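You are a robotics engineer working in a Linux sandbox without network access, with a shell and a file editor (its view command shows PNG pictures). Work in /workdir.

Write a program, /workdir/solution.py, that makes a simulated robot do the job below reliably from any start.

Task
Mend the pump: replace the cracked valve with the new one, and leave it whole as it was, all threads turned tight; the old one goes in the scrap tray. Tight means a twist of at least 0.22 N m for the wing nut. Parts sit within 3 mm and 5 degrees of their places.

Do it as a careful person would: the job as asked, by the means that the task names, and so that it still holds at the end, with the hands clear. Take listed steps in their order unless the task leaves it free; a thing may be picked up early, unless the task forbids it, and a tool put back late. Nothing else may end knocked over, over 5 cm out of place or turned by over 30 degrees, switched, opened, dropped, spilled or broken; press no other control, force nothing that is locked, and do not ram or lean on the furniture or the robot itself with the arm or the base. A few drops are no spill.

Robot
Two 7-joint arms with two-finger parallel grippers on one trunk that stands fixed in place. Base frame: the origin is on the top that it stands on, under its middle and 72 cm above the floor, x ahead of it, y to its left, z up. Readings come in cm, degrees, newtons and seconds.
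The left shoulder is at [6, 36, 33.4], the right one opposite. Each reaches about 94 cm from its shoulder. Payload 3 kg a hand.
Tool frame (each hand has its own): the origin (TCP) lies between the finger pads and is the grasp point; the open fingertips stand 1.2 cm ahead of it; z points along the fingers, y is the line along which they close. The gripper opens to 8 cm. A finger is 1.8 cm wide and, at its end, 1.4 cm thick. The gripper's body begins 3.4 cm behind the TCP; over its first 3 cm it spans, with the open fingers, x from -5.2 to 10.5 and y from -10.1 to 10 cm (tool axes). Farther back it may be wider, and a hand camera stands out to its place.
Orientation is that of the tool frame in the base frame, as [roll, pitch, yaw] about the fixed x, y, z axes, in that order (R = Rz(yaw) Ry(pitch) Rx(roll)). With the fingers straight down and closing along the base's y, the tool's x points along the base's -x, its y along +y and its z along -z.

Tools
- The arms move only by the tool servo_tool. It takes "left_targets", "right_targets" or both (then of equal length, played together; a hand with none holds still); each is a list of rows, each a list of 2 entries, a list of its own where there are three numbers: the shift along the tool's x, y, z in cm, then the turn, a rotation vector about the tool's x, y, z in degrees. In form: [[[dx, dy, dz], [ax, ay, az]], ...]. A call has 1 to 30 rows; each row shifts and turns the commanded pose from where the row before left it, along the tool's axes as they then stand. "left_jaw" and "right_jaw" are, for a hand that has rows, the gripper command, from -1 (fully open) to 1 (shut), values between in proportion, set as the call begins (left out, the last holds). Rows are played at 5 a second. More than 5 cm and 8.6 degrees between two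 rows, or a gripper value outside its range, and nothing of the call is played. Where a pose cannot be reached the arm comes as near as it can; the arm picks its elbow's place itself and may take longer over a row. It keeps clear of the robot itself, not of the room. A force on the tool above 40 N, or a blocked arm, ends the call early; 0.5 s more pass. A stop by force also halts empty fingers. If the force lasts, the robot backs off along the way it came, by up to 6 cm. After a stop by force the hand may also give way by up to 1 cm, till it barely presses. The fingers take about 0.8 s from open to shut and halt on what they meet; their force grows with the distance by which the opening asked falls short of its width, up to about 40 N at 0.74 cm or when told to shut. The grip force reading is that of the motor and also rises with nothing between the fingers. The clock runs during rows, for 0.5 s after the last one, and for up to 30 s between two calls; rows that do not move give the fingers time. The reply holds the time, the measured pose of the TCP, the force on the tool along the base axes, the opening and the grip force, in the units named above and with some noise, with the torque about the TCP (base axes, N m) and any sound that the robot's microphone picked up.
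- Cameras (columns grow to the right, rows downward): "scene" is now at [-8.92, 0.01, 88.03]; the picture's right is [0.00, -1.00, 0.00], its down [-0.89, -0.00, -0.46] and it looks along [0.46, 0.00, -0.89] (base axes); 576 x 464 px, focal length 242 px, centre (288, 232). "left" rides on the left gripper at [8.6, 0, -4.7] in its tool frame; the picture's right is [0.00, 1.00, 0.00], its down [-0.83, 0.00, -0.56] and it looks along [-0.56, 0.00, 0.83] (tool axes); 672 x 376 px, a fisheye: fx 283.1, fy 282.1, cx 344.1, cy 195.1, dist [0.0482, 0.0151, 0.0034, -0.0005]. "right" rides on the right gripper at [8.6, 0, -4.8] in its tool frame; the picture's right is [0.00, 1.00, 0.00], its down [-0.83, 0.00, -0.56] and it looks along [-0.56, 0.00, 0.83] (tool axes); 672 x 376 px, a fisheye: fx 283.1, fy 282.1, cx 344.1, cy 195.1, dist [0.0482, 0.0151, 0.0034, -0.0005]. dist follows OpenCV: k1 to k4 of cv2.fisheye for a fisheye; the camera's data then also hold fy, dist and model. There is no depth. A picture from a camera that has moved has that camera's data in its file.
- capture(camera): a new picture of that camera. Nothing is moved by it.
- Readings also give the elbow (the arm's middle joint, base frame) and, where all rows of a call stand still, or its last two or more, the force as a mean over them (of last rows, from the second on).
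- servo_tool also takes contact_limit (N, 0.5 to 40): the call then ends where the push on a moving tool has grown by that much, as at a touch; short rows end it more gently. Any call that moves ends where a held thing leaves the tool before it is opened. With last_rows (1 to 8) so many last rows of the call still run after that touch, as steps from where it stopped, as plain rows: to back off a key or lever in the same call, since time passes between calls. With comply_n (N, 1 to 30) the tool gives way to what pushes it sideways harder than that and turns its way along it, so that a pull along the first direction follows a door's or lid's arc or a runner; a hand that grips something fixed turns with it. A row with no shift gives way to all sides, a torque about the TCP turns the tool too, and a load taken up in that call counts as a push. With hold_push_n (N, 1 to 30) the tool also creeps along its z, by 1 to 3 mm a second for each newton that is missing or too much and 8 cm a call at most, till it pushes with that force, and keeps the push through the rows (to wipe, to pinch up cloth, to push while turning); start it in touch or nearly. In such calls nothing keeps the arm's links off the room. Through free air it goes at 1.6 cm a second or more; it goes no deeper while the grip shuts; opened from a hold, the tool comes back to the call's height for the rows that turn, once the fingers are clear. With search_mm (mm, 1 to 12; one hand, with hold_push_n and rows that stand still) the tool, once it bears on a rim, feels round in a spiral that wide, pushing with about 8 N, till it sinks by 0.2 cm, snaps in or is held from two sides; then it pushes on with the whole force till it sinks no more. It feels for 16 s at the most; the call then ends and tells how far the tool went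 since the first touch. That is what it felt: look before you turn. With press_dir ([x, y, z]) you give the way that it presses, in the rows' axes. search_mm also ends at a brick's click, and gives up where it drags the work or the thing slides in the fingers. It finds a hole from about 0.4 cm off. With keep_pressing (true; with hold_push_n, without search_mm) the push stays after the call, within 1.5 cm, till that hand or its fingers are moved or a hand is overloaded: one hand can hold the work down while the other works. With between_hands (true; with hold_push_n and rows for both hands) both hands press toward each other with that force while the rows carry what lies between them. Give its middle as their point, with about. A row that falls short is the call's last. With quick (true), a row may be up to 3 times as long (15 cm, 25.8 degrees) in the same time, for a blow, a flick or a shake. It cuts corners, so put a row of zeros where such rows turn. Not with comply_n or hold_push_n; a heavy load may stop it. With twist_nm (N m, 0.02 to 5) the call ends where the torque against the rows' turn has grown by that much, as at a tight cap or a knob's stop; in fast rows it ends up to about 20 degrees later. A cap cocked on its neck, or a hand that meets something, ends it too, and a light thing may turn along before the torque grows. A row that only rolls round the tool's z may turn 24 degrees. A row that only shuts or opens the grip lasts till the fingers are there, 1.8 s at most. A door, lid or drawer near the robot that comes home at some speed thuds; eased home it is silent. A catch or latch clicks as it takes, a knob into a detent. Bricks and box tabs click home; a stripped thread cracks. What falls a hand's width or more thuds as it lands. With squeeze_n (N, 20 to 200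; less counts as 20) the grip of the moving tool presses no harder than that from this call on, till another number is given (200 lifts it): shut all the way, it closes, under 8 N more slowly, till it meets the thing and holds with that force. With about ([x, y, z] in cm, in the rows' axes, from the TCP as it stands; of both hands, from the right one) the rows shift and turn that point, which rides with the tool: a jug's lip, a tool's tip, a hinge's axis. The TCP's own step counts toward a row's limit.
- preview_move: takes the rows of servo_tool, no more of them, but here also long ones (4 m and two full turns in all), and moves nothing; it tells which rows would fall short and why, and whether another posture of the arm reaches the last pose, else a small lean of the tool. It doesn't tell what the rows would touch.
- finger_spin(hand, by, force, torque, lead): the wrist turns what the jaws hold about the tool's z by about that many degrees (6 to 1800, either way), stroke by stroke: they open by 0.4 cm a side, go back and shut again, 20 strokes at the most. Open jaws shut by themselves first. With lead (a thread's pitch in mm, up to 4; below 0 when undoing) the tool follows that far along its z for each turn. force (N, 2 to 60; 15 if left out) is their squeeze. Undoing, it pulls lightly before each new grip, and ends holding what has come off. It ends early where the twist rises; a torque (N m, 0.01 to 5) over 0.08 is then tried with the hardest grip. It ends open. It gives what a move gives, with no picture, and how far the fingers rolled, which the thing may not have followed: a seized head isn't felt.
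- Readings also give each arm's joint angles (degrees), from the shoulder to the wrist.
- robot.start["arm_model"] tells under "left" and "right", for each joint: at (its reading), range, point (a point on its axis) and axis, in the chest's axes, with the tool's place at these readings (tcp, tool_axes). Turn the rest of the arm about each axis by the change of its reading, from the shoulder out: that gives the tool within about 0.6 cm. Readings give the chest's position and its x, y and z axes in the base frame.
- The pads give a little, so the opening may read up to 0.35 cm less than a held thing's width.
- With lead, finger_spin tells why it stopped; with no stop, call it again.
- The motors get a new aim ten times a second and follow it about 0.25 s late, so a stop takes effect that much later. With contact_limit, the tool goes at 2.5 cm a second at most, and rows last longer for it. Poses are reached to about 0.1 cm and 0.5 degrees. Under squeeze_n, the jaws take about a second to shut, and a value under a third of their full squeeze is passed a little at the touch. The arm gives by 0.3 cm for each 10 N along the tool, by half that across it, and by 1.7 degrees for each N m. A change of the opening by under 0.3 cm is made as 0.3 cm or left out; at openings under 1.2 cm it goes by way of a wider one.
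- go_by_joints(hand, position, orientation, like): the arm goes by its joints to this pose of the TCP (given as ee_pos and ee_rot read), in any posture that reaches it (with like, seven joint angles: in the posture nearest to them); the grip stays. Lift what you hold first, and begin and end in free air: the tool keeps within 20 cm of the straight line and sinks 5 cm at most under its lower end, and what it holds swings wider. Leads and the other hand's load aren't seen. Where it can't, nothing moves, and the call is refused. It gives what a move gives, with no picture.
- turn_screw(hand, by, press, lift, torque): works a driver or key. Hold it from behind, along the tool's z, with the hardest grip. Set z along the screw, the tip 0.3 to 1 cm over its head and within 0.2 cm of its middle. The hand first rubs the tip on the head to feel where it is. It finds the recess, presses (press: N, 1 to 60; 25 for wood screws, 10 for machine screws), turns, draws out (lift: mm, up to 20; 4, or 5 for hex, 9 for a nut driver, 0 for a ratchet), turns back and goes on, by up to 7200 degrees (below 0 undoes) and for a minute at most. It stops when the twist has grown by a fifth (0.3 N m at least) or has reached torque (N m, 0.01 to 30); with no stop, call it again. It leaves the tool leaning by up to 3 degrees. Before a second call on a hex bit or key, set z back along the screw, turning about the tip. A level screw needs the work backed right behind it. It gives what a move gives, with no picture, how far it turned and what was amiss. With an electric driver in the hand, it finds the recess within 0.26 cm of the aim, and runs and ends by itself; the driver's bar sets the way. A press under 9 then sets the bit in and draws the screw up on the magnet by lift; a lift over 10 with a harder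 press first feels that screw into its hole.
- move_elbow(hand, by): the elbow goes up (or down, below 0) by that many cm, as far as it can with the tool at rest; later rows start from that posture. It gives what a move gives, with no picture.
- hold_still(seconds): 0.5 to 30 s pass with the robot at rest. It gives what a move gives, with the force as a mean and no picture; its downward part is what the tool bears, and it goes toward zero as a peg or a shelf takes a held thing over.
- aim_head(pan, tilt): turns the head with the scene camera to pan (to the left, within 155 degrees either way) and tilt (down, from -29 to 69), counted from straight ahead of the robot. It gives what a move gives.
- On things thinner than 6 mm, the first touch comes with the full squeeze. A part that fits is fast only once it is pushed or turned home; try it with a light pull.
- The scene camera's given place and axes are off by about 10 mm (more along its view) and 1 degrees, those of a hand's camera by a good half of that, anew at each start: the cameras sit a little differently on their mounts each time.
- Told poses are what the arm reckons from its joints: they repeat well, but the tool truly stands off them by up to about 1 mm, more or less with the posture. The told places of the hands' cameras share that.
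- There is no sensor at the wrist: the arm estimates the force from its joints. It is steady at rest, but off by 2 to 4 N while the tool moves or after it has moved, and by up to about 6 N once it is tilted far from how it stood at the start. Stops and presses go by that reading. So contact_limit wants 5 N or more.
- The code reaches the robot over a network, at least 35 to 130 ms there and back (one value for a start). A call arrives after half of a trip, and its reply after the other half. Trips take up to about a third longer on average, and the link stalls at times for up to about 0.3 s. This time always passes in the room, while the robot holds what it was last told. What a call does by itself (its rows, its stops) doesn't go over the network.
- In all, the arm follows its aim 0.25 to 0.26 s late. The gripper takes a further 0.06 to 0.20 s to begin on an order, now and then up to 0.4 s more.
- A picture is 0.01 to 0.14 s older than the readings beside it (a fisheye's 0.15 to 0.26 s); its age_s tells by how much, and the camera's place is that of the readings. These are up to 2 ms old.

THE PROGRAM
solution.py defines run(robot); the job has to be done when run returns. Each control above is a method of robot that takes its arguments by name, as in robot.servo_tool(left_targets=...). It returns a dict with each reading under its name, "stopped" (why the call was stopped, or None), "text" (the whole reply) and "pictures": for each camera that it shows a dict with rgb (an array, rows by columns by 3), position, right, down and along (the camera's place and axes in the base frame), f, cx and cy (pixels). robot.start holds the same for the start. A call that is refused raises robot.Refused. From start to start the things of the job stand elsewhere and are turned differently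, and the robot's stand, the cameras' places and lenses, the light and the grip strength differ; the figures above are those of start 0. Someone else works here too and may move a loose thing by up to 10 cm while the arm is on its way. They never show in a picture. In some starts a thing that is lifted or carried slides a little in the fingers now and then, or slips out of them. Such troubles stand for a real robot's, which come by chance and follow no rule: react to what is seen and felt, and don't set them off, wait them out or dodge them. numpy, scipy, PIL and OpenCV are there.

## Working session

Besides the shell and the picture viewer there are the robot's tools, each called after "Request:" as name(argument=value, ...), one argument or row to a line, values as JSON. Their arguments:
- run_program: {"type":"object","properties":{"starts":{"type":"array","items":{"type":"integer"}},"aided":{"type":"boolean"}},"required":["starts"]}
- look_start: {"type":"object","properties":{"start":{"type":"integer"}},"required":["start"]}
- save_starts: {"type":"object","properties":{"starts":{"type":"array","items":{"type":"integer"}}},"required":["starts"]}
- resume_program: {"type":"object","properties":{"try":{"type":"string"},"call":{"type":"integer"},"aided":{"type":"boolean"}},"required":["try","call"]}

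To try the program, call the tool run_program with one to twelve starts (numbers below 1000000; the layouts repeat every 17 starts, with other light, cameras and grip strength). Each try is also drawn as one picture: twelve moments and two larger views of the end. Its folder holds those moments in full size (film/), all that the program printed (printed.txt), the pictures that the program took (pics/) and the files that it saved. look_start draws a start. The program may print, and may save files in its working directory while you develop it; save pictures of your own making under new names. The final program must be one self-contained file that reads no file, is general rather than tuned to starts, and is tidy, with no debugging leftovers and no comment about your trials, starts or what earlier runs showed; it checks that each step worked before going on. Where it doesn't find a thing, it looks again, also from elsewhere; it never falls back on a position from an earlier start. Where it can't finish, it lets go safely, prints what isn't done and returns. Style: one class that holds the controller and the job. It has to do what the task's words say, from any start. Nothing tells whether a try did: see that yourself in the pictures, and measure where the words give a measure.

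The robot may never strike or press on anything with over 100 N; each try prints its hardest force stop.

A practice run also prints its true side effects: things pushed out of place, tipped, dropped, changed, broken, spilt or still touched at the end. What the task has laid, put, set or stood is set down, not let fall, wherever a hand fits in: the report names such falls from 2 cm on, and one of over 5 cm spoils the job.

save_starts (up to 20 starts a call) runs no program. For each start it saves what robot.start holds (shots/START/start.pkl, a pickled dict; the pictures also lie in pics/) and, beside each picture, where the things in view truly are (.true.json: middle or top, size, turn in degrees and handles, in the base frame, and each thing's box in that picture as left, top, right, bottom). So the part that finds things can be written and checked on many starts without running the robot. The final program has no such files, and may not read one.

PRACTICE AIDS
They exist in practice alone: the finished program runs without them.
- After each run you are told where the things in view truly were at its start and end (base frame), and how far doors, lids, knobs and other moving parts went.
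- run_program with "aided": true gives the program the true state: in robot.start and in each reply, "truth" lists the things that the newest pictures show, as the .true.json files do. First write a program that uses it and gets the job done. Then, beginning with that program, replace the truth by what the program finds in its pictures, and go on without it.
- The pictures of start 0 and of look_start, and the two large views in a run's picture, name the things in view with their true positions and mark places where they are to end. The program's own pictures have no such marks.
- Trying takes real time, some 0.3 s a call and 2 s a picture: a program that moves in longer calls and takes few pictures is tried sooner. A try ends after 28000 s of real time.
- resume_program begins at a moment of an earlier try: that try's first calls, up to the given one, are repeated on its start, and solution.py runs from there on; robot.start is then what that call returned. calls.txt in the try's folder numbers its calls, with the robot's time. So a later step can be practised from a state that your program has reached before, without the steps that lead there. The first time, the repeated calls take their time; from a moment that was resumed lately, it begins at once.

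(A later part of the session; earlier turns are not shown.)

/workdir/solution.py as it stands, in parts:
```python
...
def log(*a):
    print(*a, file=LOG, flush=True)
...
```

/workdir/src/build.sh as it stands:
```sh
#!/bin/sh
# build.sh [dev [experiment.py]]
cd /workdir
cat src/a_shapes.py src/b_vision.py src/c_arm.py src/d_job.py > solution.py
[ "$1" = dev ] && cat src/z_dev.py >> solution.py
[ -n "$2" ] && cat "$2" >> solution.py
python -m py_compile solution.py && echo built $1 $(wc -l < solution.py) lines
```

```bash
cd /workdir; sed -n 330,385p runs/048_start177/log.txt | grep -v "hold_still\|capture" | sed -E 's/new\[[^ ]* barrel\[[^ ]* //; s/ nut\[.*//' | cut -c1-200; cat src/z_dev.py | head -100
```

```text
#154 299.7 move<rise<pick 2  p[41.85, -36.07, 17.94] r[179.9, 0.0, 149.5] F[0.8, -0.1, -3.1] Tz0.14 w1.7 g35.0 q[ -1 -17   1 163   1  34  30]  
#156 303.1 approach<approach<reach 11  p[33.72, -17.27, 18.38] r[167.5, -20.4, -166.0] F[0.0, 0.5, -4.6] Tz0.21 w1.7 g35.5 q[ 22 -12   5 155  21  56   0]  
      reach [ 33.73 -17.25  14.46] yaw 9 lean [-11.64  20.95] room 0.5 of 12 cpu 0.6
#158 305.0 set_down<topple<<module> 3 {'contact_limit': 15} p[33.68, -17.29, 15.5] r[167.5, -20.3, -166.1] F[-0.1, -0.7, -3.2] Tz0.15 w1.7 g34.9 q[ 22  -8   5 156  23  51  -2]  
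#159 306.6 set_down<topple<<module> 5 {'contact_limit': 6} p[33.75, -17.26, 14.34] r[167.1, -20.8, -166.0] F[-0.3, -0.6, -3.4] Tz0.29 w1.7 g34.9 q[ 22  -6   5 156  24  50  -3]  
#160 307.6 set_jaws<let_go<set_down 1 {'right_jaw': 0.12} p[33.76, -17.26, 14.35] r[167.1, -20.8, -166.0] F[-0.4, -0.3, -1.9] Tz0.34 w3.5 g0.0 q[ 22  -6   5 156  24  50  -3]  
#161 308.7 move<let_go<set_down 3  p[36.07, -18.07, 19.91] r[167.1, -20.7, -165.9] F[-0.1, 1.0, -1.7] Tz0.31 w3.5 g0.1 q[ 20 -11   3 151  19  60  -1]  
   view_164 right plunger[36.2,-7.2,2.9]/53/84
      locate ? span (13, 13, 0) -> [ 37.9  -10.69   8.35   1.18   0.11 129.51] score 0.10 share 0.22 cpu 0.6
      locate ? span (13, 13, 0) -> [36.48 -6.94  2.86 60.31 72.97 81.05] score 0.40 share 0.76 cpu 0.5
      locate ? span (13, 13, 0) -> [ 36.49  -6.94   2.83  83.03  59.79 102.48] score 0.38 share 0.75 cpu 0.5
      locate ? span (13, 13, 0) -> [36.48 -6.91  2.86 36.55 81.6  57.31] score 0.41 share 0.77 cpu 0.5
      locate ? span (13, 13, 0) -> [ 36.49  -6.93   2.8  104.89  40.67 121.79] score 0.41 share 0.78 cpu 0.5
      locate ? span (13, 13, 0) -> [36.48 -6.89  2.87 13.89 84.99 33.61] score 0.46 share 0.82 cpu 0.4
      sight plunger [28.33 -8.56  2.03] yaw 92 tilt 85 upset
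#166 323.6 approach<approach<pick 30 {'right_jaw': 0.1} p[41.08, -5.98, 9.38] r[179.8, 8.0, 11.6] F[-0.2, -0.2, -1.5] Tz0.16 w3.5 g0.1 q[  36   14    4  140    5   33 -156]  
      reach [40.29 -6.13  3.59] yaw 191 lean [-0. -8.] room -0.1 of 80 cpu 0.4
   view_169 right plunger[36.2,-7.2,2.9]/53/84
      locate ? span (2, 2, 0) -> [38.1  -6.93  8.35  0.28 -0.34 68.55] score 0.06 share 0.41 cpu 0.5
      locate ? span (2, 2, 0) -> [36.39 -7.15  2.89 59.64 72.12 80.75] score 0.26 share 0.52 cpu 0.3
      locate ? span (2, 2, 0) -> [ 36.38  -7.16   2.86  81.73  59.08 102.18] score 0.24 share 0.54 cpu 0.3
      locate ? span (2, 2, 0) -> [36.39 -7.13  2.9  37.42 80.25 58.12] score 0.28 share 0.56 cpu 0.3
      locate ? span (2, 2, 0) -> [ 35.91  -6.76   2.78 106.32  24.4  114.2 ] score 0.19 share 0.41 cpu 0.3
      locate ? span (2, 2, 0) -> [36.39 -7.11  2.9  14.95 84.03 34.34] score 0.26 share 0.57 cpu 0.3
      sight plunger [28.24 -8.7   1.94] yaw 98 tilt 84 upset
#170 327.7 move<settle<take 1  p[40.99, -6.19, 9.44] r[179.8, 7.8, 11.1] F[0.8, 0.2, -2.2] Tz0.26 w3.5 g0.1 q[  36   14    4  140    5   33 -156]  
#171 328.6 move<take<pick 2  p[40.56, -6.31, 6.64] r[-179.8, 8.5, 11.1] F[0.2, 0.7, -1.5] Tz0.17 w3.5 g0.1 q[  36   18    4  140    6   29 -157]  
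#172 330.6 take<pick<bring 3 {'contact_limit': 12} p[40.17, -6.32, 3.9] r[-179.7, 7.8, 10.7] F[0.8, -0.1, -2.8] Tz0.14 w3.5 g0.0 q[  36   22    4  140    6   24 -156] STOP stopped in row 3 (right hand
#173 331.8 take<pick<bring 1 {'right_jaw': 1.0} p[40.15, -6.32, 3.89] r[-179.8, 7.8, 10.7] F[0.9, -0.9, -2.0] Tz0.11 w0.7 g34.8 q[  36   22    4  140    6   24 -156]  stops so far: 1, the hardest at 4
GRIP z 12.3 yaw -169 w 0.7
#174 332.8 move<rise<pick 2  p[40.24, -6.31, 6.99] r[-179.7, 7.7, 10.7] F[0.0, -0.8, -3.7] Tz0.01 w0.7 g34.7 q[  35   17    5  141    5   28 -156]  stops so far: 1, the hardest at 40 N
   view_176 right plunger[36.3,-7.0,5.9]/84/84
      load expected at [28.32 -8.64  4.98 37.46 80.13 58.21]
      locate ? span (0, 0, 0) -> [  0.14   0.01   0.99   0.26 -13.88   0.91] score 0.08 share 0.22 cpu 0.5
      load moved in hand by [-0.   -0.03  0.01  0.48  0.33  0.44]
#178 345.8 approach<approach<reach 18  p[42.48, -23.82, 16.31] r[178.7, -75.3, -19.9] F[1.9, -0.3, -2.2] Tz0.04 w0.7 g35.1 q[  28    0   13  166 -113   69  -14]  stops so far: 1, the hardest at 40 N
      reach [ 42.46 -23.81  12.29] yaw 159 lean [-0.15 75.59] room 3.4 of 1296 cpu 1.3
   view_181 right plunger[42.9,-24.0,12.2]/-2/1
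      load expected at [ 42.98 -24.02   4.     0.11   0.42  40.06]
      locate ? span (0, 0, 0) -> [-0.49  0.01  0.11 -0.61 25.52  5.49] score 0.04 share 0.13 cpu 0.5
      load moved in hand by [-0.    0.01 -0.02  0.15 -0.17 -0.02]
#182 349.6 set_down<put_aside<bring 4 {'contact_limit': 15} p[42.49, -23.76, 13.29] r[178.6, -75.9, -19.9] F[2.6, -0.4, -1.7] Tz-0.02 w0.7 g35.0 q[  29    8   13  164 -115   74   -9]  stops so far: 1,
#183 351.1 set_down<put_aside<bring 5 {'contact_limit': 6} p[42.46, -23.84, 12.22] r[178.5, -75.8, -19.7] F[3.3, -0.2, -1.6] Tz-0.1 w0.7 g34.8 q[  29   11   13  163 -115   75   -7]  stops so far: 1, t
#184 352.1 set_jaws<let_go<set_down 1 {'right_jaw': 0.38} p[42.43, -23.8, 12.31] r[179.5, -75.6, -21.1] F[1.8, 0.4, -0.9] Tz-0.14 w2.5 g0.1 q[  29   10   13  163 -115   75   -7]  stops so far: 1, the 
#185 353.5 move<let_go<set_down 4  p[37.0, -21.72, 13.75] r[179.6, -75.6, -21.2] F[3.3, -1.4, -1.0] Tz-0.07 w2.5 g0.1 q[  34    5   20  168 -102   75   -8]  stops so far: 1, the hardest at 40 N
   view_187 right plunger[42.9,-24.0,8.1]/-3/0
      locate ? span (13, 13, 0) -> [ 42.88 -24.02   8.31  -0.45  -0.2   -2.53] score 0.38 share 0.86 cpu 0.6
      locate ? span (13, 13, 0) -> [ 50.42 -23.1    2.88  74.71 -44.94 -53.05] score 0.16 share 0.28 cpu 0.5
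      locate ? span (13, 13, 0) -> [ 46.13 -25.36   2.87  25.53 -88.47 -69.07] score 0.18 share 0.25 cpu 0.5
      locate ? span (13, 13, 0) -> [ 50.6  -22.84   2.88  88.81 -22.55 -68.81] score 0.16 share 0.29 cpu 0.5
      locate ? span (13, 13, 0) -> [ 41.82 -26.18   2.84 105.69  28.68 114.92] score 0.18 share 0.31 cpu 0.5
      locate ? span (13, 13, 0) -> [ 41.81 -26.02   2.89  22.98  82.67  23.19] score 0.16 share 0.31 cpu 0.5
      sight plunger [ 42.93 -24.12   0.  ] yaw -3 tilt 0 


# ======================================================================== development harness
import os, pickle, sys, time, json, traceback, inspect
np.set_printoptions(precision=2, suppress=True, linewidth=220)
LOG, LIMIT = None, 1300
def log(*a):
    print(*a, file=LOG, flush=True)
def f6(T):
    return '-' if T is None else str(twist(T).round(2))
class Proxy:
    def __init__(s, robot): s.r = robot; s.n = 0; s.start = robot.start; s.Refused = robot.Refused
    def __getattr__(s, name):
        def f(**k):
            s.n += 1
            if DEV.state['t'] > LIMIT: raise KeyError('out of time')
            try: out = getattr(s.r, name)(**k)
            except s.Refused as e:
                log(f'#{s.n} {name} REFUSED {e}'); raise
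            who = [fr.function for fr in inspect.stack(0)[1:9] if fr.function not in ('call', 'play', 'travel', 'f', 'attempt', 'run', '<genexpr>')][:3]
            extra = ' | '.join(l for l in out.get('text', '').split('\n') if l and not l.startswith(('left_', 'right_', 't:', 'chest', 'head pan', 'right joints allow')))
            opts = {a: (round(b, 2) if isinstance(b, float) else b) for a, b in k.items() if a not in ('right_targets', 'left_targets', 'position', 'orientation', 'like')}
            if name == 'servo_tool' or name in ('move_elbow', 'go_by_joints', 'finger_spin'):
                h = DEV.hand
                log(f"#{s.n} {out['t']:.1f} {'<'.join(who)} {name if name != 'servo_tool' else len(k.get(h + '_targets', []))} {opts or ''} p{out[h + '_ee_pos']} r{out[h + '_ee_rot']} F{out[h + '_contact_force']} Tz{out[h + '_ft_torque'][2]} w{out[h + '_grip_width']} g{out[h + '_finger_force']} q{np.round(out[h + '_joint angles']).astype(int)} {'STOP ' + str(out['stopped']) if out['stopped'] else ''} {extra[:260]}")
            elif name == 'preview_move':
                if 'every row' not in extra: log(f'#{s.n} preview {extra[:200]}')
            elif extra and name != 'capture': log(f'#{s.n} {name} {extra[:200]}')
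            return out
        return f
_locate, _fit = locate, fit
def mname(model):
    return next((k for k, v in MODELS.items() if v is model), '?')
def locate(model, guesses, spans, *a):
    t = time.process_time(); out = _locate(model, guesses, spans, *a)
    log(f'      locate {mname(model)} span {spans} -> {f6(out[0])} score {out[1]:.2f} share {out[2]:.2f} cpu {time.process_time() - t:.1f}')
    if DEV.views: DEV.views[-1]['fits'].append((mname(model), list(DEV.fitted), tuple(out)))
    return out
KEEP = ('mounts', 'table_tints', 'places', 'fitted', 'seat_grips', 'held', 'grip', 'bare', 'released', 'upset', 'slipped', 'held_width', 'wall', 'trail', 'parked')
class Dev(PumpMender):
    def __init__(s, robot):
        global LOG, DEV
        LOG = open('log.txt', 'w'); DEV = s
        super().__init__(Proxy(robot)); s.views = []; s.skip = None
        if robot.start['t'] > 0.5:
            snap = pickle.load(open(open('/workdir/dev/resume.txt').read().strip(), 'rb'))
            if 'state' in snap: snap = dict(snap['state'], n=snap['n'], what=None)
            s.robot.n, s.skip = snap.pop('n'), snap.pop('what'); s.__dict__.update(snap)
    def snapshot(s, what):
        state = {k: v for k, v in s.__dict__.items() if k not in ('robot', 'state', 'skins', 'limits', 'views', 'skip')}
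        pickle.dump(dict(state, n=s.robot.n, what=what), open(f'snap_{s.robot.n}.pkl', 'wb'))
    def steps(s):
        steps = super().steps()
        if s.skip: steps = steps[[w for w, _ in steps].index(s.skip):]
        def wrapped(what, step):
            def go():
                log(f'=== {what} (snap_{s.robot.n}) t={s.state["t"]} cpu={time.process_time():.0f}'); s.snapshot(what)
                try: step()
                except Exception as e:
                    log('!!! ', repr(e), [f'{f.name}:{f.lineno}' for f in traceback.extract_tb(e.__traceback__)][1:]); raise
                finally: s.flush()
            return go
        return [(w, wrapped(w, f)) for w, f in steps]
    def flush(s):
        for v in s.views: pickle.dump(v, open(f'view_{v["n"]}.pkl', 'wb'))
        s.views = []
    def look(s, camera='right'):
        s.flush(); v = super().look(camera); truth = s.state.get('truth') or []
        s.views.append(dict(n=s.robot.n, lens=dict(v.lens), camera=v.camera, robot=v.robot, tool=s.tool, width=s.width, truth=truth, fits=[], name=camera, state=pickle.loads(pickle.dumps({k: getattr(s, k) for k in KEEP})), q=s.joints, ql=s.state['left_joint angles']))
        log(f'   view_{s.robot.n} {camera} ' + ' '.join(f"{t['name'].split()[-1] if 'valve' not in t['name'] else t['name'][:3]}{t.get('centre', t.get('top'))}/{t['yaw']:.0f}/{t.get('tilt', 0):.0f}".replace(' ', '') for t in truth if t['name'] != 'leaflet'))
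        return v
    def sight_pump(s, view):
        before = s.places['foot']; super().sight_pump(view); log('      pump', f6(s.places['foot']), 'same' if before is s.places['foot'] else '')
    def sight_load(s, view):
        before = s.grip; log('      load expected at', f6(s.tool @ inv(before))); super().sight_load(view); log('      load moved in hand by', f6(inv(s.grip) @ before))
        if s.views: s.views[-1]['fits'].append((s.held, list(s.fitted), (s.tool @ inv(s.grip), 0, 0)))
    def calibrate(s):
        super().calibrate(); log('      calibrated', f6(s.places['foot']), 'mount', f6(s.mounts['right']))
    def approach(s, routes, costs, opening, touching=()):
        t = time.process_time(); i = super().approach(routes, costs, opening, touching)
        if i is None: log('      reach NONE of', len(routes), 'best room', s.rooms_along(routes, opening, touching).max().round(1)); return i
        g = min(routes[i], key=lambda T: round(T[2, 3], 2))
        r = s.rehearse(s.joints[None], [routes[i]], opening, touching).min()
        log(f'      reach {g[:3, 3]} yaw {heading(g) % 360:.0f} lean {twist(inv(hand_at((0, 0, 0), heading(g))) @ g)[3:5]} room {r:.1f} of {len(routes)} cpu {time.process_time() - t:.1f}')
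        return i
    def sight(s, name, view, *a):
        ok = super().sight(name, view, *a); T = s.places.get(name)
        log(f'      sight {name}', f'{T[:3, 3]} yaw {bearing(T[:3, 0]):.0f} tilt {tilt_of(T):.0f}' if ok else 'NONE', 'upset' if name in s.upset else '')
        if s.views: s.views[-1]['fits'].append((name, list(s.fitted), (T if ok else np.eye(4), 0, 0)))
        return ok
    def sight_seat(s, name, view):
        ok = super().sight_seat(name, view); log(f'      seat {name}', f6(inv(s.seat(name)) @ s.places[name]) if ok else 'NONE'); return ok
def run(robot):
    global TRIES
    d = Dev(robot)
    try: d.run()
    except Exception as e:
        log(traceback.format_exc()); print('CRASH', repr(e)[:150])
    finally:
        d.flush(); import resource; log('END', d.state['t'], 'cpu', time.process_time(), 'MB', resource.getrusage(0).ru_maxrss // 1024)
```

```bash
cd /workdir; export OMP_NUM_THREADS=1; src/build.sh; (time python dev/mockfall.py plunger 24) 2>&1 | cut -c1-170 | tail -30
```

```text
built 1611 lines
ok plunger 0 rest (85, 0) at [ 27. -40.] top -75 ['0'] 47s
ok plunger 1 rest (85, 30) at [ 35. -38.] top 62 ['85', '0'] 46s
ok plunger 2 rest (85, -30) at [ 17. -39.] top -157 ['85', '0'] 61s
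ok plunger 3 rest (85, 60) at [ 12. -42.] top -162 ['85', '0'] 33s
ok plunger 4 rest (85, -60) at [ 35. -27.] top -99 ['0'] 29s
ok plunger 5 rest (85, 0) at [ 31. -11.] top 96 ['0'] 17s
ok plunger 6 rest (85, 30) at [ 24. -36.] top 43 ['0'] 37s
ok plunger 7 rest (85, -30) at [26. -6.] top -171 ['0'] 19s
ok plunger 8 rest (85, 60) at [19. -1.] top 25 ['0'] 18s
ok plunger 9 rest (85, -60) at [ 33. -39.] top 127 ['0'] 24s
ok plunger 10 rest (85, 0) at [ 35. -44.] top -152 ['0'] 36s
ok plunger 11 rest (85, 30) at [ 13. -28.] top 127 ['0'] 30s
ok plunger 12 rest (85, -30) at [17. -3.] top -22 ['0'] 19s
ok plunger 13 rest (85, 60) at [32. -8.] top -158 ['85', '0'] 45s
ok plunger 14 rest (85, -60) at [ 32. -35.] top 163 ['0'] 22s
ok plunger 15 rest (85, 0) at [ 28. -10.] top 34 ['0'] 18s
ok plunger 16 rest (85, 30) at [ 25. -31.] top -56 ['0'] 17s
ok plunger 17 rest (85, -30) at [ 32. -46.] top 111 ['0'] 39s
ok plunger 18 rest (85, 60) at [ 20. -16.] top 11 ['0'] 18s
ok plunger 19 rest (85, -60) at [21. -4.] top 9 ['85', '0'] 50s
ok plunger 20 rest (85, 0) at [ 17. -30.] top -46 ['0'] 41s
ok plunger 21 rest (85, 30) at [ 30. -22.] top 166 ['0'] 44s
ok plunger 22 rest (85, -30) at [ 20. -44.] top -58 ['0'] 29s
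ok plunger 23 rest (85, 60) at [ 28. -20.] top -44 ['0'] 19s

real	2m0.294s
user	3m50.014s
sys	0m2.977s
```

```bash
cd /workdir; export OMP_NUM_THREADS=1; (time python dev/mock.py $(seq 0 16)) 2>&1 | cut -c1-170 | tail -24
```

```text
0 ok 529 worst 0.8 reposes 28 qmax3 21 asides 5 none [] high 25/22/x42,28/18/x42 15/16/x40,15/16/x40 15/17/x39,15/17/x39 26/13/x42,26/13/x42 20/20/x34 14/38/x47,22/24/x48
1 ok 460 worst 0.8 reposes 16 qmax3 25 asides 4 none [] high 24/24/x42,28/21/x42 18/14/x34,15/16/x36 17/19/x33,15/15/x33 26/15/x42,26/15/x42 18/23/x27 15/19/x26 ['42,-30'
2 ok 444 worst 0.9 reposes 10 qmax3 24 asides 4 none [] high 24/24/x42,28/21/x42 15/16/x36,15/16/x36 15/20/x38,15/20/x38 26/15/x43,26/15/x43 18/23/x27 15/16/x28 ['42,-30'
3 ok 456 worst 0.8 reposes 14 qmax3 24 asides 4 none [] high 24/24/x42,28/21/x42 15/16/x36,15/16/x36 22/17/x42,21/17/x42 26/15/x42,26/15/x42 18/23/x27 15/16/x28 ['42,-30'
4 ok 473 worst 0.5 reposes 19 qmax3 20 asides 4 none [] high 25/20/x42,28/17/x42 15/16/x35,15/17/x35 15/18/x40,15/18/x40 26/14/x45,26/14/x45 18/37/x32 15/15/x28 ['42,-30'
5 ok 455 worst 0.5 reposes 14 qmax3 25 asides 4 none [] high 24/24/x42,28/21/x42 15/16/x36,15/16/x36 17/15/x38,18/17/x38 26/15/x42,26/15/x42 18/23/x27 22/20/x32 ['42,-30'
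6 ok 459 worst 0.8 reposes 15 qmax3 24 asides 4 none [] high 24/24/x42,28/21/x42 15/16/x36,15/16/x36 15/20/x43,15/15/x41 26/14/x38,26/15/x38 18/23/x27 15/15/x27 ['42,-30'
7 ok 443 worst 0.4 reposes 10 qmax3 23 asides 4 none [] high 25/24/x42,28/21/x42 15/17/x37,15/17/x37 15/17/x39,15/18/x39 26/15/x42,26/15/x42 18/17/x28 20/21/x29 ['42,-30'
8 ok 473 worst 0.9 reposes 15 qmax3 25 asides 5 none ['insert'] high 24/24/x42,28/21/x42 15/16/x36,15/16/x36 15/17/x36,17/15/x34 26/15/x42,26/15/x42 18/23/x27 8/23/x26,15
9 ok 433 worst 0.6 reposes 5 qmax3 25 asides 4 none [] high 24/24/x42,28/21/x42 15/17/x37,15/17/x37 15/19/x37,15/14/x32 26/15/x42,26/15/x42 18/23/x27 15/14/x28 ['42,-30',
10 ok 462 worst 0.9 reposes 15 qmax3 25 asides 4 none [] high 24/24/x42,28/21/x42 15/16/x36,15/16/x36 12/22/x41,15/20/x41 26/14/x33,26/14/x33 23/26/x27 23/26/x35 ['42,-30
11 ok 471 worst 0.8 reposes 19 qmax3 25 asides 4 none [] high 25/24/x43,28/20/x43 15/15/x37,15/15/x37 15/19/x40,15/19/x40 26/14/x44,26/14/x44 18/23/x33 15/15/x28 ['42,-30
12 ok 457 worst 0.8 reposes 13 qmax3 22 asides 4 none [] high 25/24/x43,28/22/x43 15/14/x34,15/17/x38 15/14/x41,15/14/x41 26/15/x42,26/15/x42 18/23/x33 15/17/x35 ['42,-30
13 ok 495 worst 0.7 reposes 19 qmax3 25 asides 5 none [] high 24/24/x43,28/22/x43 15/16/x38,15/16/x38 15/14/x42,15/14/x42 26/15/x42,26/15/x42 18/23/x33 6/13/x29,15/15/x33
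14 ok 545 worst 0.4 reposes 25 qmax3 35 asides 6 none ['pick', 'pick'] high 24/24/x42,28/21/x42 15/16/x36,15/16/x36 15/20/x38,15/15/x34 26/15/x43,26/15/x43 18/15/x26 38/4
15 ok 446 worst 0.9 reposes 10 qmax3 24 asides 4 none [] high 24/24/x43,28/22/x43 15/16/x38,15/16/x38 15/14/x42,15/14/x42 26/15/x42,26/15/x42 18/23/x33 15/16/x30 ['42,-30
16 ok 454 worst 0.9 reposes 14 qmax3 25 asides 4 none [] high 24/24/x42,28/21/x42 15/16/x36,15/16/x36 19/15/x38,18/17/x38 26/15/x42,26/15/x42 18/23/x27 15/15/x25 ['42,-30

real	3m30.545s
user	6m42.683s
sys	0m7.343s
```

```bash
cd /workdir; awk 'length>120' solution.py | wc -l; python -c "import ast;ast.parse(open('solution.py').read())"; grep -c "log(" solution.py; cp solution.py dev/final_b.py; cp src/d_job.py dev/d_job_v13.py; cp src/c_arm.py dev/c_arm_v13.py
```

```text
0
2
```

Request:
run_program(
  starts=[187,188,189,190,191,192,197,198,199,200,201,202],
)

```text
start 187: the program ran to its end; ended at 664 s after 450 calls; force stops 0; side effects: none; picture: runs/049_start187/film.png
truly, at the start (base frame, cm): new valve middle [11.8, -11.1, 1.1], turned -87.0 degrees; pump barrel middle [13.9, 10.0, 12.6], turned -90.0 degrees; pump plunger middle [17.0, 10.0, 17.9], turned -90.0 degrees; wing nut middle [17.0, 16.4, 20.1], turned -90.0 degrees; wing nut middle [17.0, 3.6, 20.1], turned -90.0 degrees; scrap top [21.5, -23.0, 0.4], turned -92.0 degrees; leaflet middle [47.8, 32.5, 13.3], turned -83.0 degrees
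truly, at the end (base frame, cm): new valve middle [17.1, 10.0, 6.1], turned -90.0 degrees; pump barrel middle [14.0, 10.0, 12.7], turned -90.0 degrees; pump plunger middle [17.1, 9.9, 18.0], turned -90.0 degrees; wing nut middle [17.0, 16.4, 20.1], turned -121.0 degrees; wing nut middle [17.0, 3.6, 20.1], turned 80.0 degrees; cracked valve middle [21.8, -22.8, 1.5], turned 156.0 degrees; scrap top [21.5, -23.0, 0.4], turned -92.0 degrees
The pump is mended.

start 188: the program ran to its end; ended at 670 s after 444 calls; force stops 0; side effects: none; picture: runs/049_start188/film.png
truly, at the start (base frame, cm): new valve middle [17.4, -2.5, 1.1], turned 149.0 degrees; pump barrel middle [8.9, 15.0, 12.6], turned -90.0 degrees; pump plunger middle [12.0, 15.0, 17.9], turned -90.0 degrees; wing nut middle [12.0, 21.4, 20.1], turned -90.0 degrees; wing nut middle [12.0, 8.6, 20.1], turned -90.0 degrees; scrap top [4.0, -21.0, 0.4], turned 0.0 degrees; leaflet middle [35.8, 34.5, 13.3], turned -77.0 degrees
truly, at the end (base frame, cm): new valve middle [12.0, 15.0, 6.1], turned -90.0 degrees; pump barrel middle [9.0, 14.9, 12.7], turned -90.0 degrees; pump plunger middle [12.1, 14.9, 18.0], turned -91.0 degrees; wing nut middle [12.0, 21.4, 20.1], turned 131.0 degrees; wing nut middle [12.0, 8.6, 20.1], turned 76.0 degrees; cracked valve middle [3.9, -21.2, 1.5], turned -150.0 degrees; scrap top [4.0, -21.0, 0.4], turned 0.0 degrees
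The pump is mended.

start 189: the program ran to its end; ended at 652 s after 435 calls; force stops 0; side effects: none; picture: runs/049_start189/film.png
truly, at the start (base frame, cm): new valve middle [19.5, -6.9, 1.1], turned -126.0 degrees; pump barrel middle [8.9, 15.0, 12.6], turned -90.0 degrees; pump plunger middle [12.0, 15.0, 17.9], turned -90.0 degrees; wing nut middle [12.0, 21.4, 20.1], turned -90.0 degrees; wing nut middle [12.0, 8.6, 20.1], turned -90.0 degrees; scrap top [4.0, -21.0, 0.4], turned 0.0 degrees; leaflet middle [31.5, 41.5, 13.3], turned -75.0 degrees
truly, at the end (base frame, cm): new valve middle [12.1, 15.1, 6.1], turned -90.0 degrees; pump barrel middle [9.0, 15.0, 12.7], turned -91.0 degrees; pump plunger middle [12.0, 14.9, 18.0], turned -90.0 degrees; wing nut middle [12.0, 21.4, 20.1], turned 135.0 degrees; wing nut middle [12.0, 8.6, 20.1], turned 88.0 degrees; cracked valve middle [3.5, -21.6, 1.5], turned -155.0 degrees; scrap top [4.0, -21.0, 0.4], turned 0.0 degrees
The pump is mended.

start 190: the program ran to its end; ended at 626 s after 440 calls; force stops 0; side effects: none; picture: runs/049_start190/film.png
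truly, at the start (base frame, cm): new valve middle [20.4, -6.6, 1.1], turned -96.0 degrees; pump barrel middle [8.9, 15.0, 12.6], turned -90.0 degrees; pump plunger middle [12.0, 15.0, 17.9], turned -90.0 degrees; wing nut middle [12.0, 21.4, 20.1], turned -90.0 degrees; wing nut middle [12.0, 8.6, 20.1], turned -90.0 degrees; scrap top [4.0, -21.0, 0.4], turned 0.0 degrees; leaflet middle [36.1, 37.8, 13.3], turned -93.0 degrees
truly, at the end (base frame, cm): new valve middle [12.1, 15.0, 6.1], turned -90.0 degrees; pump barrel middle [8.8, 14.9, 12.7], turned -90.0 degrees; pump plunger middle [11.9, 14.8, 18.0], turned -90.0 degrees; wing nut middle [12.0, 21.4, 20.1], turned 135.0 degrees; wing nut middle [12.0, 8.6, 20.1], turned 75.0 degrees; cracked valve middle [3.6, -21.2, 1.5], turned -154.0 degrees; scrap top [4.0, -21.0, 0.4], turned 0.0 degrees
The pump is mended.

start 191: the program ran to its end; ended at 846 s after 553 calls; force stops 0; side effects: none; picture: runs/049_start191/film.png
truly, at the start (base frame, cm): new valve middle [21.8, -8.5, 1.1], turned -160.0 degrees; pump barrel middle [8.9, 5.0, 12.6], turned -90.0 degrees; pump plunger middle [12.0, 5.0, 17.9], turned -90.0 degrees; wing nut middle [12.0, 11.4, 20.1], turned -90.0 degrees; wing nut middle [12.0, -1.4, 20.1], turned -90.0 degrees; scrap top [20.4, -24.4, 0.4], turned -115.0 degrees; leaflet middle [36.3, 35.5, 13.3], turned -77.0 degrees
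truly, at the end (base frame, cm): new valve middle [12.1, 5.0, 6.1], turned -90.0 degrees; pump barrel middle [8.9, 5.0, 12.7], turned -91.0 degrees; pump plunger middle [12.0, 4.9, 18.0], turned -90.0 degrees; wing nut middle [12.0, 11.4, 20.1], turned 133.0 degrees; wing nut middle [12.0, -1.4, 20.1], turned 166.0 degrees; cracked valve middle [20.0, -24.6, 1.5], turned 105.0 degrees; scrap top [20.4, -24.4, 0.4], turned -115.0 degrees
Trying to put in the new valve: the new valve slipped out of the fingers
The pump is mended.

start 192: the program ran to its end; ended at 707 s after 496 calls; force stops 0; side effects: none; picture: runs/049_start192/film.png
truly, at the start (base frame, cm): new valve middle [24.9, -10.3, 1.1], turned 20.0 degrees; pump barrel middle [8.9, 15.0, 12.6], turned -90.0 degrees; pump plunger middle [12.0, 15.0, 17.9], turned -90.0 degrees; wing nut middle [12.0, 21.4, 20.1], turned -90.0 degrees; wing nut middle [12.0, 8.6, 20.1], turned -90.0 degrees; scrap top [4.0, -21.0, 0.4], turned 0.0 degrees; leaflet middle [36.5, 44.6, 13.3], turned -90.0 degrees
truly, at the end (base frame, cm): new valve middle [12.0, 15.0, 6.1], turned -91.0 degrees; pump barrel middle [8.9, 14.9, 12.7], turned -91.0 degrees; pump plunger middle [12.0, 14.9, 18.0], turned -90.0 degrees; wing nut middle [12.0, 21.4, 20.1], turned 135.0 degrees; wing nut middle [12.0, 8.6, 20.1], turned 65.0 degrees; cracked valve middle [3.2, -21.7, 1.5], turned -152.0 degrees; scrap top [4.0, -21.0, 0.4], turned 0.0 degrees
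Trying to put in the new valve: the fingers missed the new valve
The pump is mended.

start 197: the program ran to its end; ended at 752 s after 502 calls; force stops 0; side effects: none; picture: runs/049_start197/film.png
truly, at the start (base frame, cm): new valve middle [16.0, -5.0, 1.1], turned 63.0 degrees; pump barrel middle [8.9, 15.0, 12.6], turned -90.0 degrees; pump plunger middle [12.0, 15.0, 17.9], turned -90.0 degrees; wing nut middle [12.0, 21.4, 20.1], turned -90.0 degrees; wing nut middle [12.0, 8.6, 20.1], turned -90.0 degrees; scrap top [4.0, -21.0, 0.4], turned 0.0 degrees; leaflet middle [36.2, 51.4, 13.3], turned -78.0 degrees
truly, at the end (base frame, cm): new valve middle [12.0, 15.0, 6.1], turned -89.0 degrees; pump barrel middle [9.0, 15.0, 12.7], turned -90.0 degrees; pump plunger middle [12.1, 14.9, 18.0], turned 90.0 degrees; wing nut middle [12.0, 21.4, 20.1], turned 124.0 degrees; wing nut middle [12.0, 8.6, 20.1], turned 79.0 degrees; cracked valve middle [4.0, -20.4, 1.5], turned -62.0 degrees; scrap top [4.0, -21.0, 0.4], turned 0.0 degrees
Trying to take out the plunger: the plunger slipped out of the fingers
Trying to scrap the old valve: the old valve slipped out of the fingers
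The pump is mended.

start 198: the program ran to its end; ended at 653 s after 437 calls; force stops 0; side effects: none; picture: runs/049_start198/film.png
truly, at the start (base frame, cm): new valve middle [17.6, -2.7, 1.1], turned -81.0 degrees; pump barrel middle [13.9, 15.0, 12.6], turned -90.0 degrees; pump plunger middle [17.0, 15.0, 17.9], turned -90.0 degrees; wing nut middle [17.0, 21.4, 20.1], turned -90.0 degrees; wing nut middle [17.0, 8.6, 20.1], turned -90.0 degrees; scrap top [9.0, -21.0, 0.4], turned 0.0 degrees; leaflet middle [36.2, 50.6, 13.3], turned -75.0 degrees
truly, at the end (base frame, cm): new valve middle [17.0, 15.0, 6.1], turned -89.0 degrees; pump barrel middle [13.9, 15.0, 12.7], turned -90.0 degrees; pump plunger middle [17.0, 15.0, 18.0], turned -90.0 degrees; wing nut middle [17.0, 21.4, 20.1], turned 152.0 degrees; wing nut middle [17.0, 8.6, 20.1], turned -121.0 degrees; cracked valve middle [8.7, -19.8, 1.5], turned -142.0 degrees; scrap top [9.0, -21.0, 0.4], turned 0.0 degrees
The pump is mended.

start 199: the program ran to its end; ended at 700 s after 456 calls; force stops 0; side effects: none; picture: runs/049_start199/film.png
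truly, at the start (base frame, cm): new valve middle [30.5, 11.8, 1.1], turned 18.0 degrees; pump barrel middle [13.9, 20.0, 12.6], turned -90.0 degrees; pump plunger middle [17.0, 20.0, 17.9], turned -90.0 degrees; wing nut middle [17.0, 26.4, 20.1], turned -90.0 degrees; wing nut middle [17.0, 13.6, 20.1], turned -90.0 degrees; scrap top [9.0, -16.0, 0.4], turned 0.0 degrees; leaflet middle [42.8, 40.4, 13.3], turned -76.0 degrees
truly, at the end (base frame, cm): new valve middle [17.0, 20.0, 6.1], turned -91.0 degrees; pump barrel middle [14.0, 19.9, 12.7], turned -90.0 degrees; pump plunger middle [17.1, 19.9, 18.0], turned -90.0 degrees; wing nut middle [17.0, 26.4, 20.1], turned 161.0 degrees; wing nut middle [17.0, 13.6, 20.1], turned 74.0 degrees; cracked valve middle [8.5, -16.0, 1.5], turned -142.0 degrees; scrap top [9.0, -16.0, 0.4], turned 0.0 degrees
The pump is mended.

start 200: the program ran to its end; ended at 718 s after 496 calls; force stops 0; side effects: none; picture: runs/049_start200/film.png
truly, at the start (base frame, cm): new valve middle [9.6, 2.0, 1.1], turned -163.0 degrees; pump barrel middle [13.9, 20.0, 12.6], turned -90.0 degrees; pump plunger middle [17.0, 20.0, 17.9], turned -90.0 degrees; wing nut middle [17.0, 26.4, 20.1], turned -90.0 degrees; wing nut middle [17.0, 13.6, 20.1], turned -90.0 degrees; scrap top [9.0, -16.0, 0.4], turned 0.0 degrees; leaflet middle [49.5, 39.9, 13.3], turned -93.0 degrees
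truly, at the end (base frame, cm): pump barrel middle [13.9, 20.0, 12.7], turned -90.0 degrees; pump plunger middle [17.0, 19.9, 18.0], turned -90.0 degrees; wing nut middle [17.0, 26.4, 20.1], turned 167.0 degrees; wing nut middle [17.0, 13.6, 20.1], turned -126.0 degrees; cracked valve middle [9.3, -15.7, 1.5], turned -127.0 degrees; scrap top [9.0, -16.0, 0.4], turned 0.0 degrees
Trying to put in the barrel: the barrel slipped out of the fingers
The pump is mended.

start 201: the program ran to its end; ended at 799 s after 512 calls; force stops 0; side effects: none; picture: runs/049_start201/film.png
truly, at the start (base frame, cm): new valve middle [0.3, 22.4, 1.1], turned -159.0 degrees; pump barrel middle [8.9, 15.0, 12.6], turned -90.0 degrees; pump plunger middle [12.0, 15.0, 17.9], turned -90.0 degrees; wing nut middle [12.0, 21.4, 20.1], turned -90.0 degrees; wing nut middle [12.0, 8.6, 20.1], turned -90.0 degrees; scrap top [17.1, -4.4, 0.4], turned -5.0 degrees; leaflet middle [33.8, 37.0, 13.3], turned -74.0 degrees
truly, at the end (base frame, cm): new valve middle [11.9, 15.0, 6.1], turned 91.0 degrees; pump barrel middle [15.1, 15.0, 12.7], turned 90.0 degrees; pump plunger middle [12.0, 15.1, 18.0], turned -90.0 degrees; wing nut middle [12.0, 21.4, 20.1], turned 136.0 degrees; wing nut middle [12.0, 8.6, 20.1], turned -38.0 degrees; cracked valve middle [16.8, -4.4, 1.5], turned -102.0 degrees; scrap top [17.1, -4.4, 0.4], turned -5.0 degrees
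The pump is mended.

start 202: the program ran to its end; ended at 652 s after 460 calls; force stops 0; side effects: none; picture: runs/049_start202/film.png
truly, at the start (base frame, cm): new valve middle [20.2, -2.4, 1.1], turned -176.0 degrees; pump barrel middle [13.9, 20.0, 12.6], turned -90.0 degrees; pump plunger middle [17.0, 20.0, 17.9], turned -90.0 degrees; wing nut middle [17.0, 26.4, 20.1], turned -90.0 degrees; wing nut middle [17.0, 13.6, 20.1], turned -90.0 degrees; scrap top [9.0, -16.0, 0.4], turned 0.0 degrees; leaflet middle [43.9, 37.1, 13.3], turned -71.0 degrees
truly, at the end (base frame, cm): new valve middle [17.0, 20.0, 6.1], turned -90.0 degrees; pump barrel middle [13.9, 19.9, 12.7], turned -90.0 degrees; pump plunger middle [17.0, 19.9, 17.9], turned -90.0 degrees; wing nut middle [17.0, 26.4, 20.1], turned 141.0 degrees; wing nut middle [17.0, 13.6, 20.1], turned -116.0 degrees; cracked valve middle [8.7, -16.0, 1.5], turned -143.0 degrees; scrap top [9.0, -16.0, 0.4], turned 0.0 degrees
The pump is mended.
```

View /workdir/runs/049_start201/film.png

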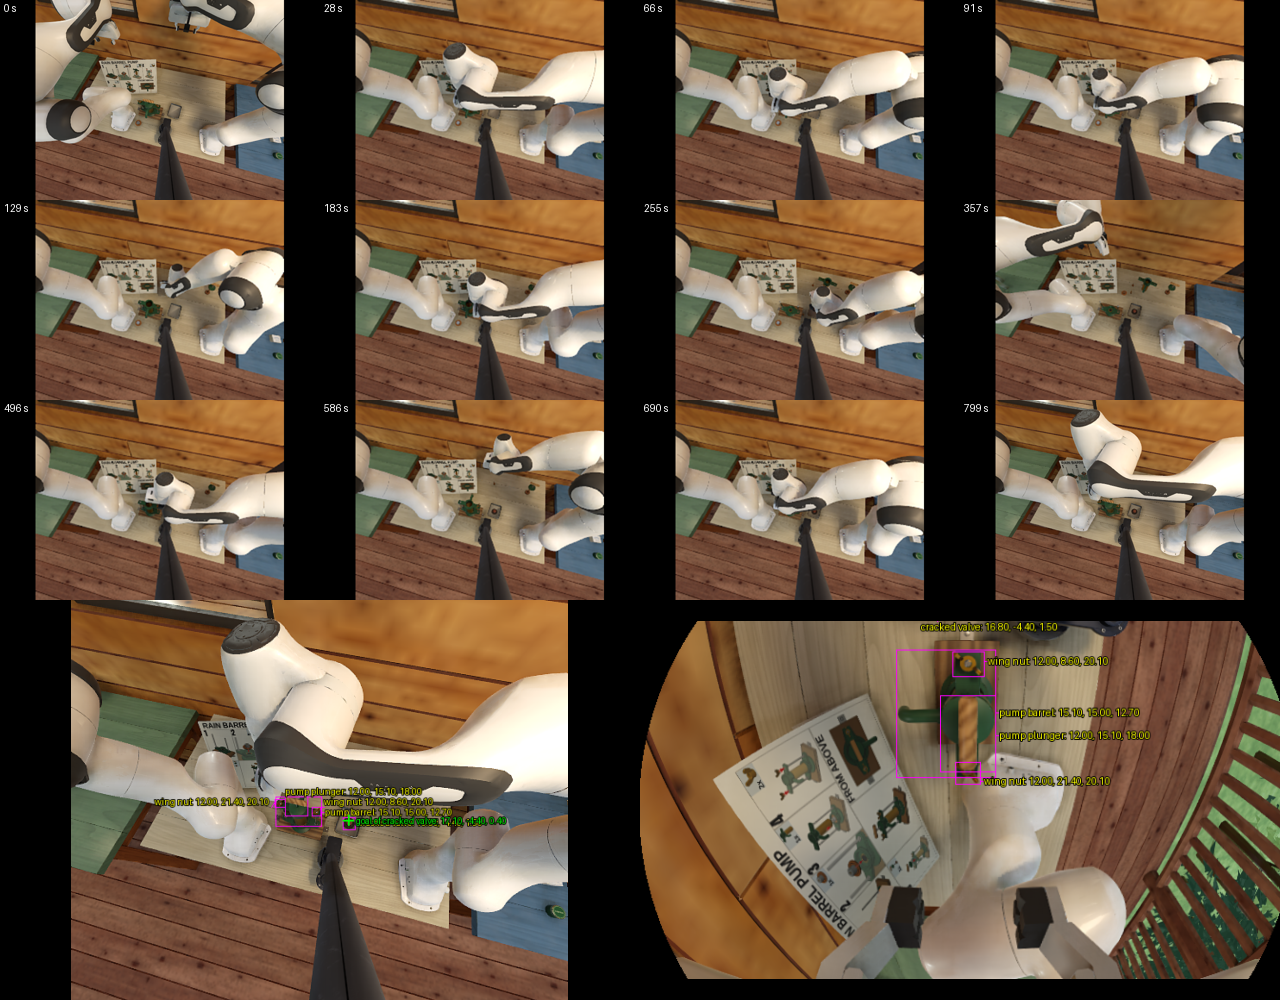

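```bash
cd /workdir; ls runs/049_start201 runs/049_start201/pics | head -40; head -12 runs/049_start201/calls.txt | cut -c1-200; grep -n "log(" solution.py; ls -d runs/*start184 runs/*start167 runs/*start150 runs/*start133 runs/*start116 2>/dev/null
```

```text
runs/049_start201:
calls.txt
film
film.png
pics
printed.txt
solution.py

runs/049_start201/pics:
000_left.json
000_left.png
000_right.json
000_right.png
000_scene.json
000_scene.png
001_scene.json
001_scene.png
012_right.json
012_right.png
018_right.json
018_right.png
024_right.json
024_right.png
030_right.json
030_right.png
046_right.json
046_right.png
053_right.json
053_right.png
063_right.json
063_right.png
085_right.json
085_right.png
091_right.json
091_right.png
103_right.json
103_right.png
110_right.json
110_right.png
116_right.json
1 0.2 s capture
2 2.5 s go_by_joints
3 5.6 s go_by_joints
4 5.8 s preview_move
5 9.4 s servo_tool
6 10.5 s go_by_joints
7 11.6 s go_by_joints
8 11.7 s preview_move
9 12.7 s hold_still
10 12.8 s capture
11 13.8 s preview_move
12 17.4 s servo_tool
175:# log(R/G), log(G/B) and log(G), each less that of the table top: means and spreads
189:    logs = np.log(image + 6)
runs/017_start116
runs/019_start116
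runs/020_start116
runs/021_start116
runs/023_start133
runs/025_start150
runs/029_start167
runs/042_start184
```

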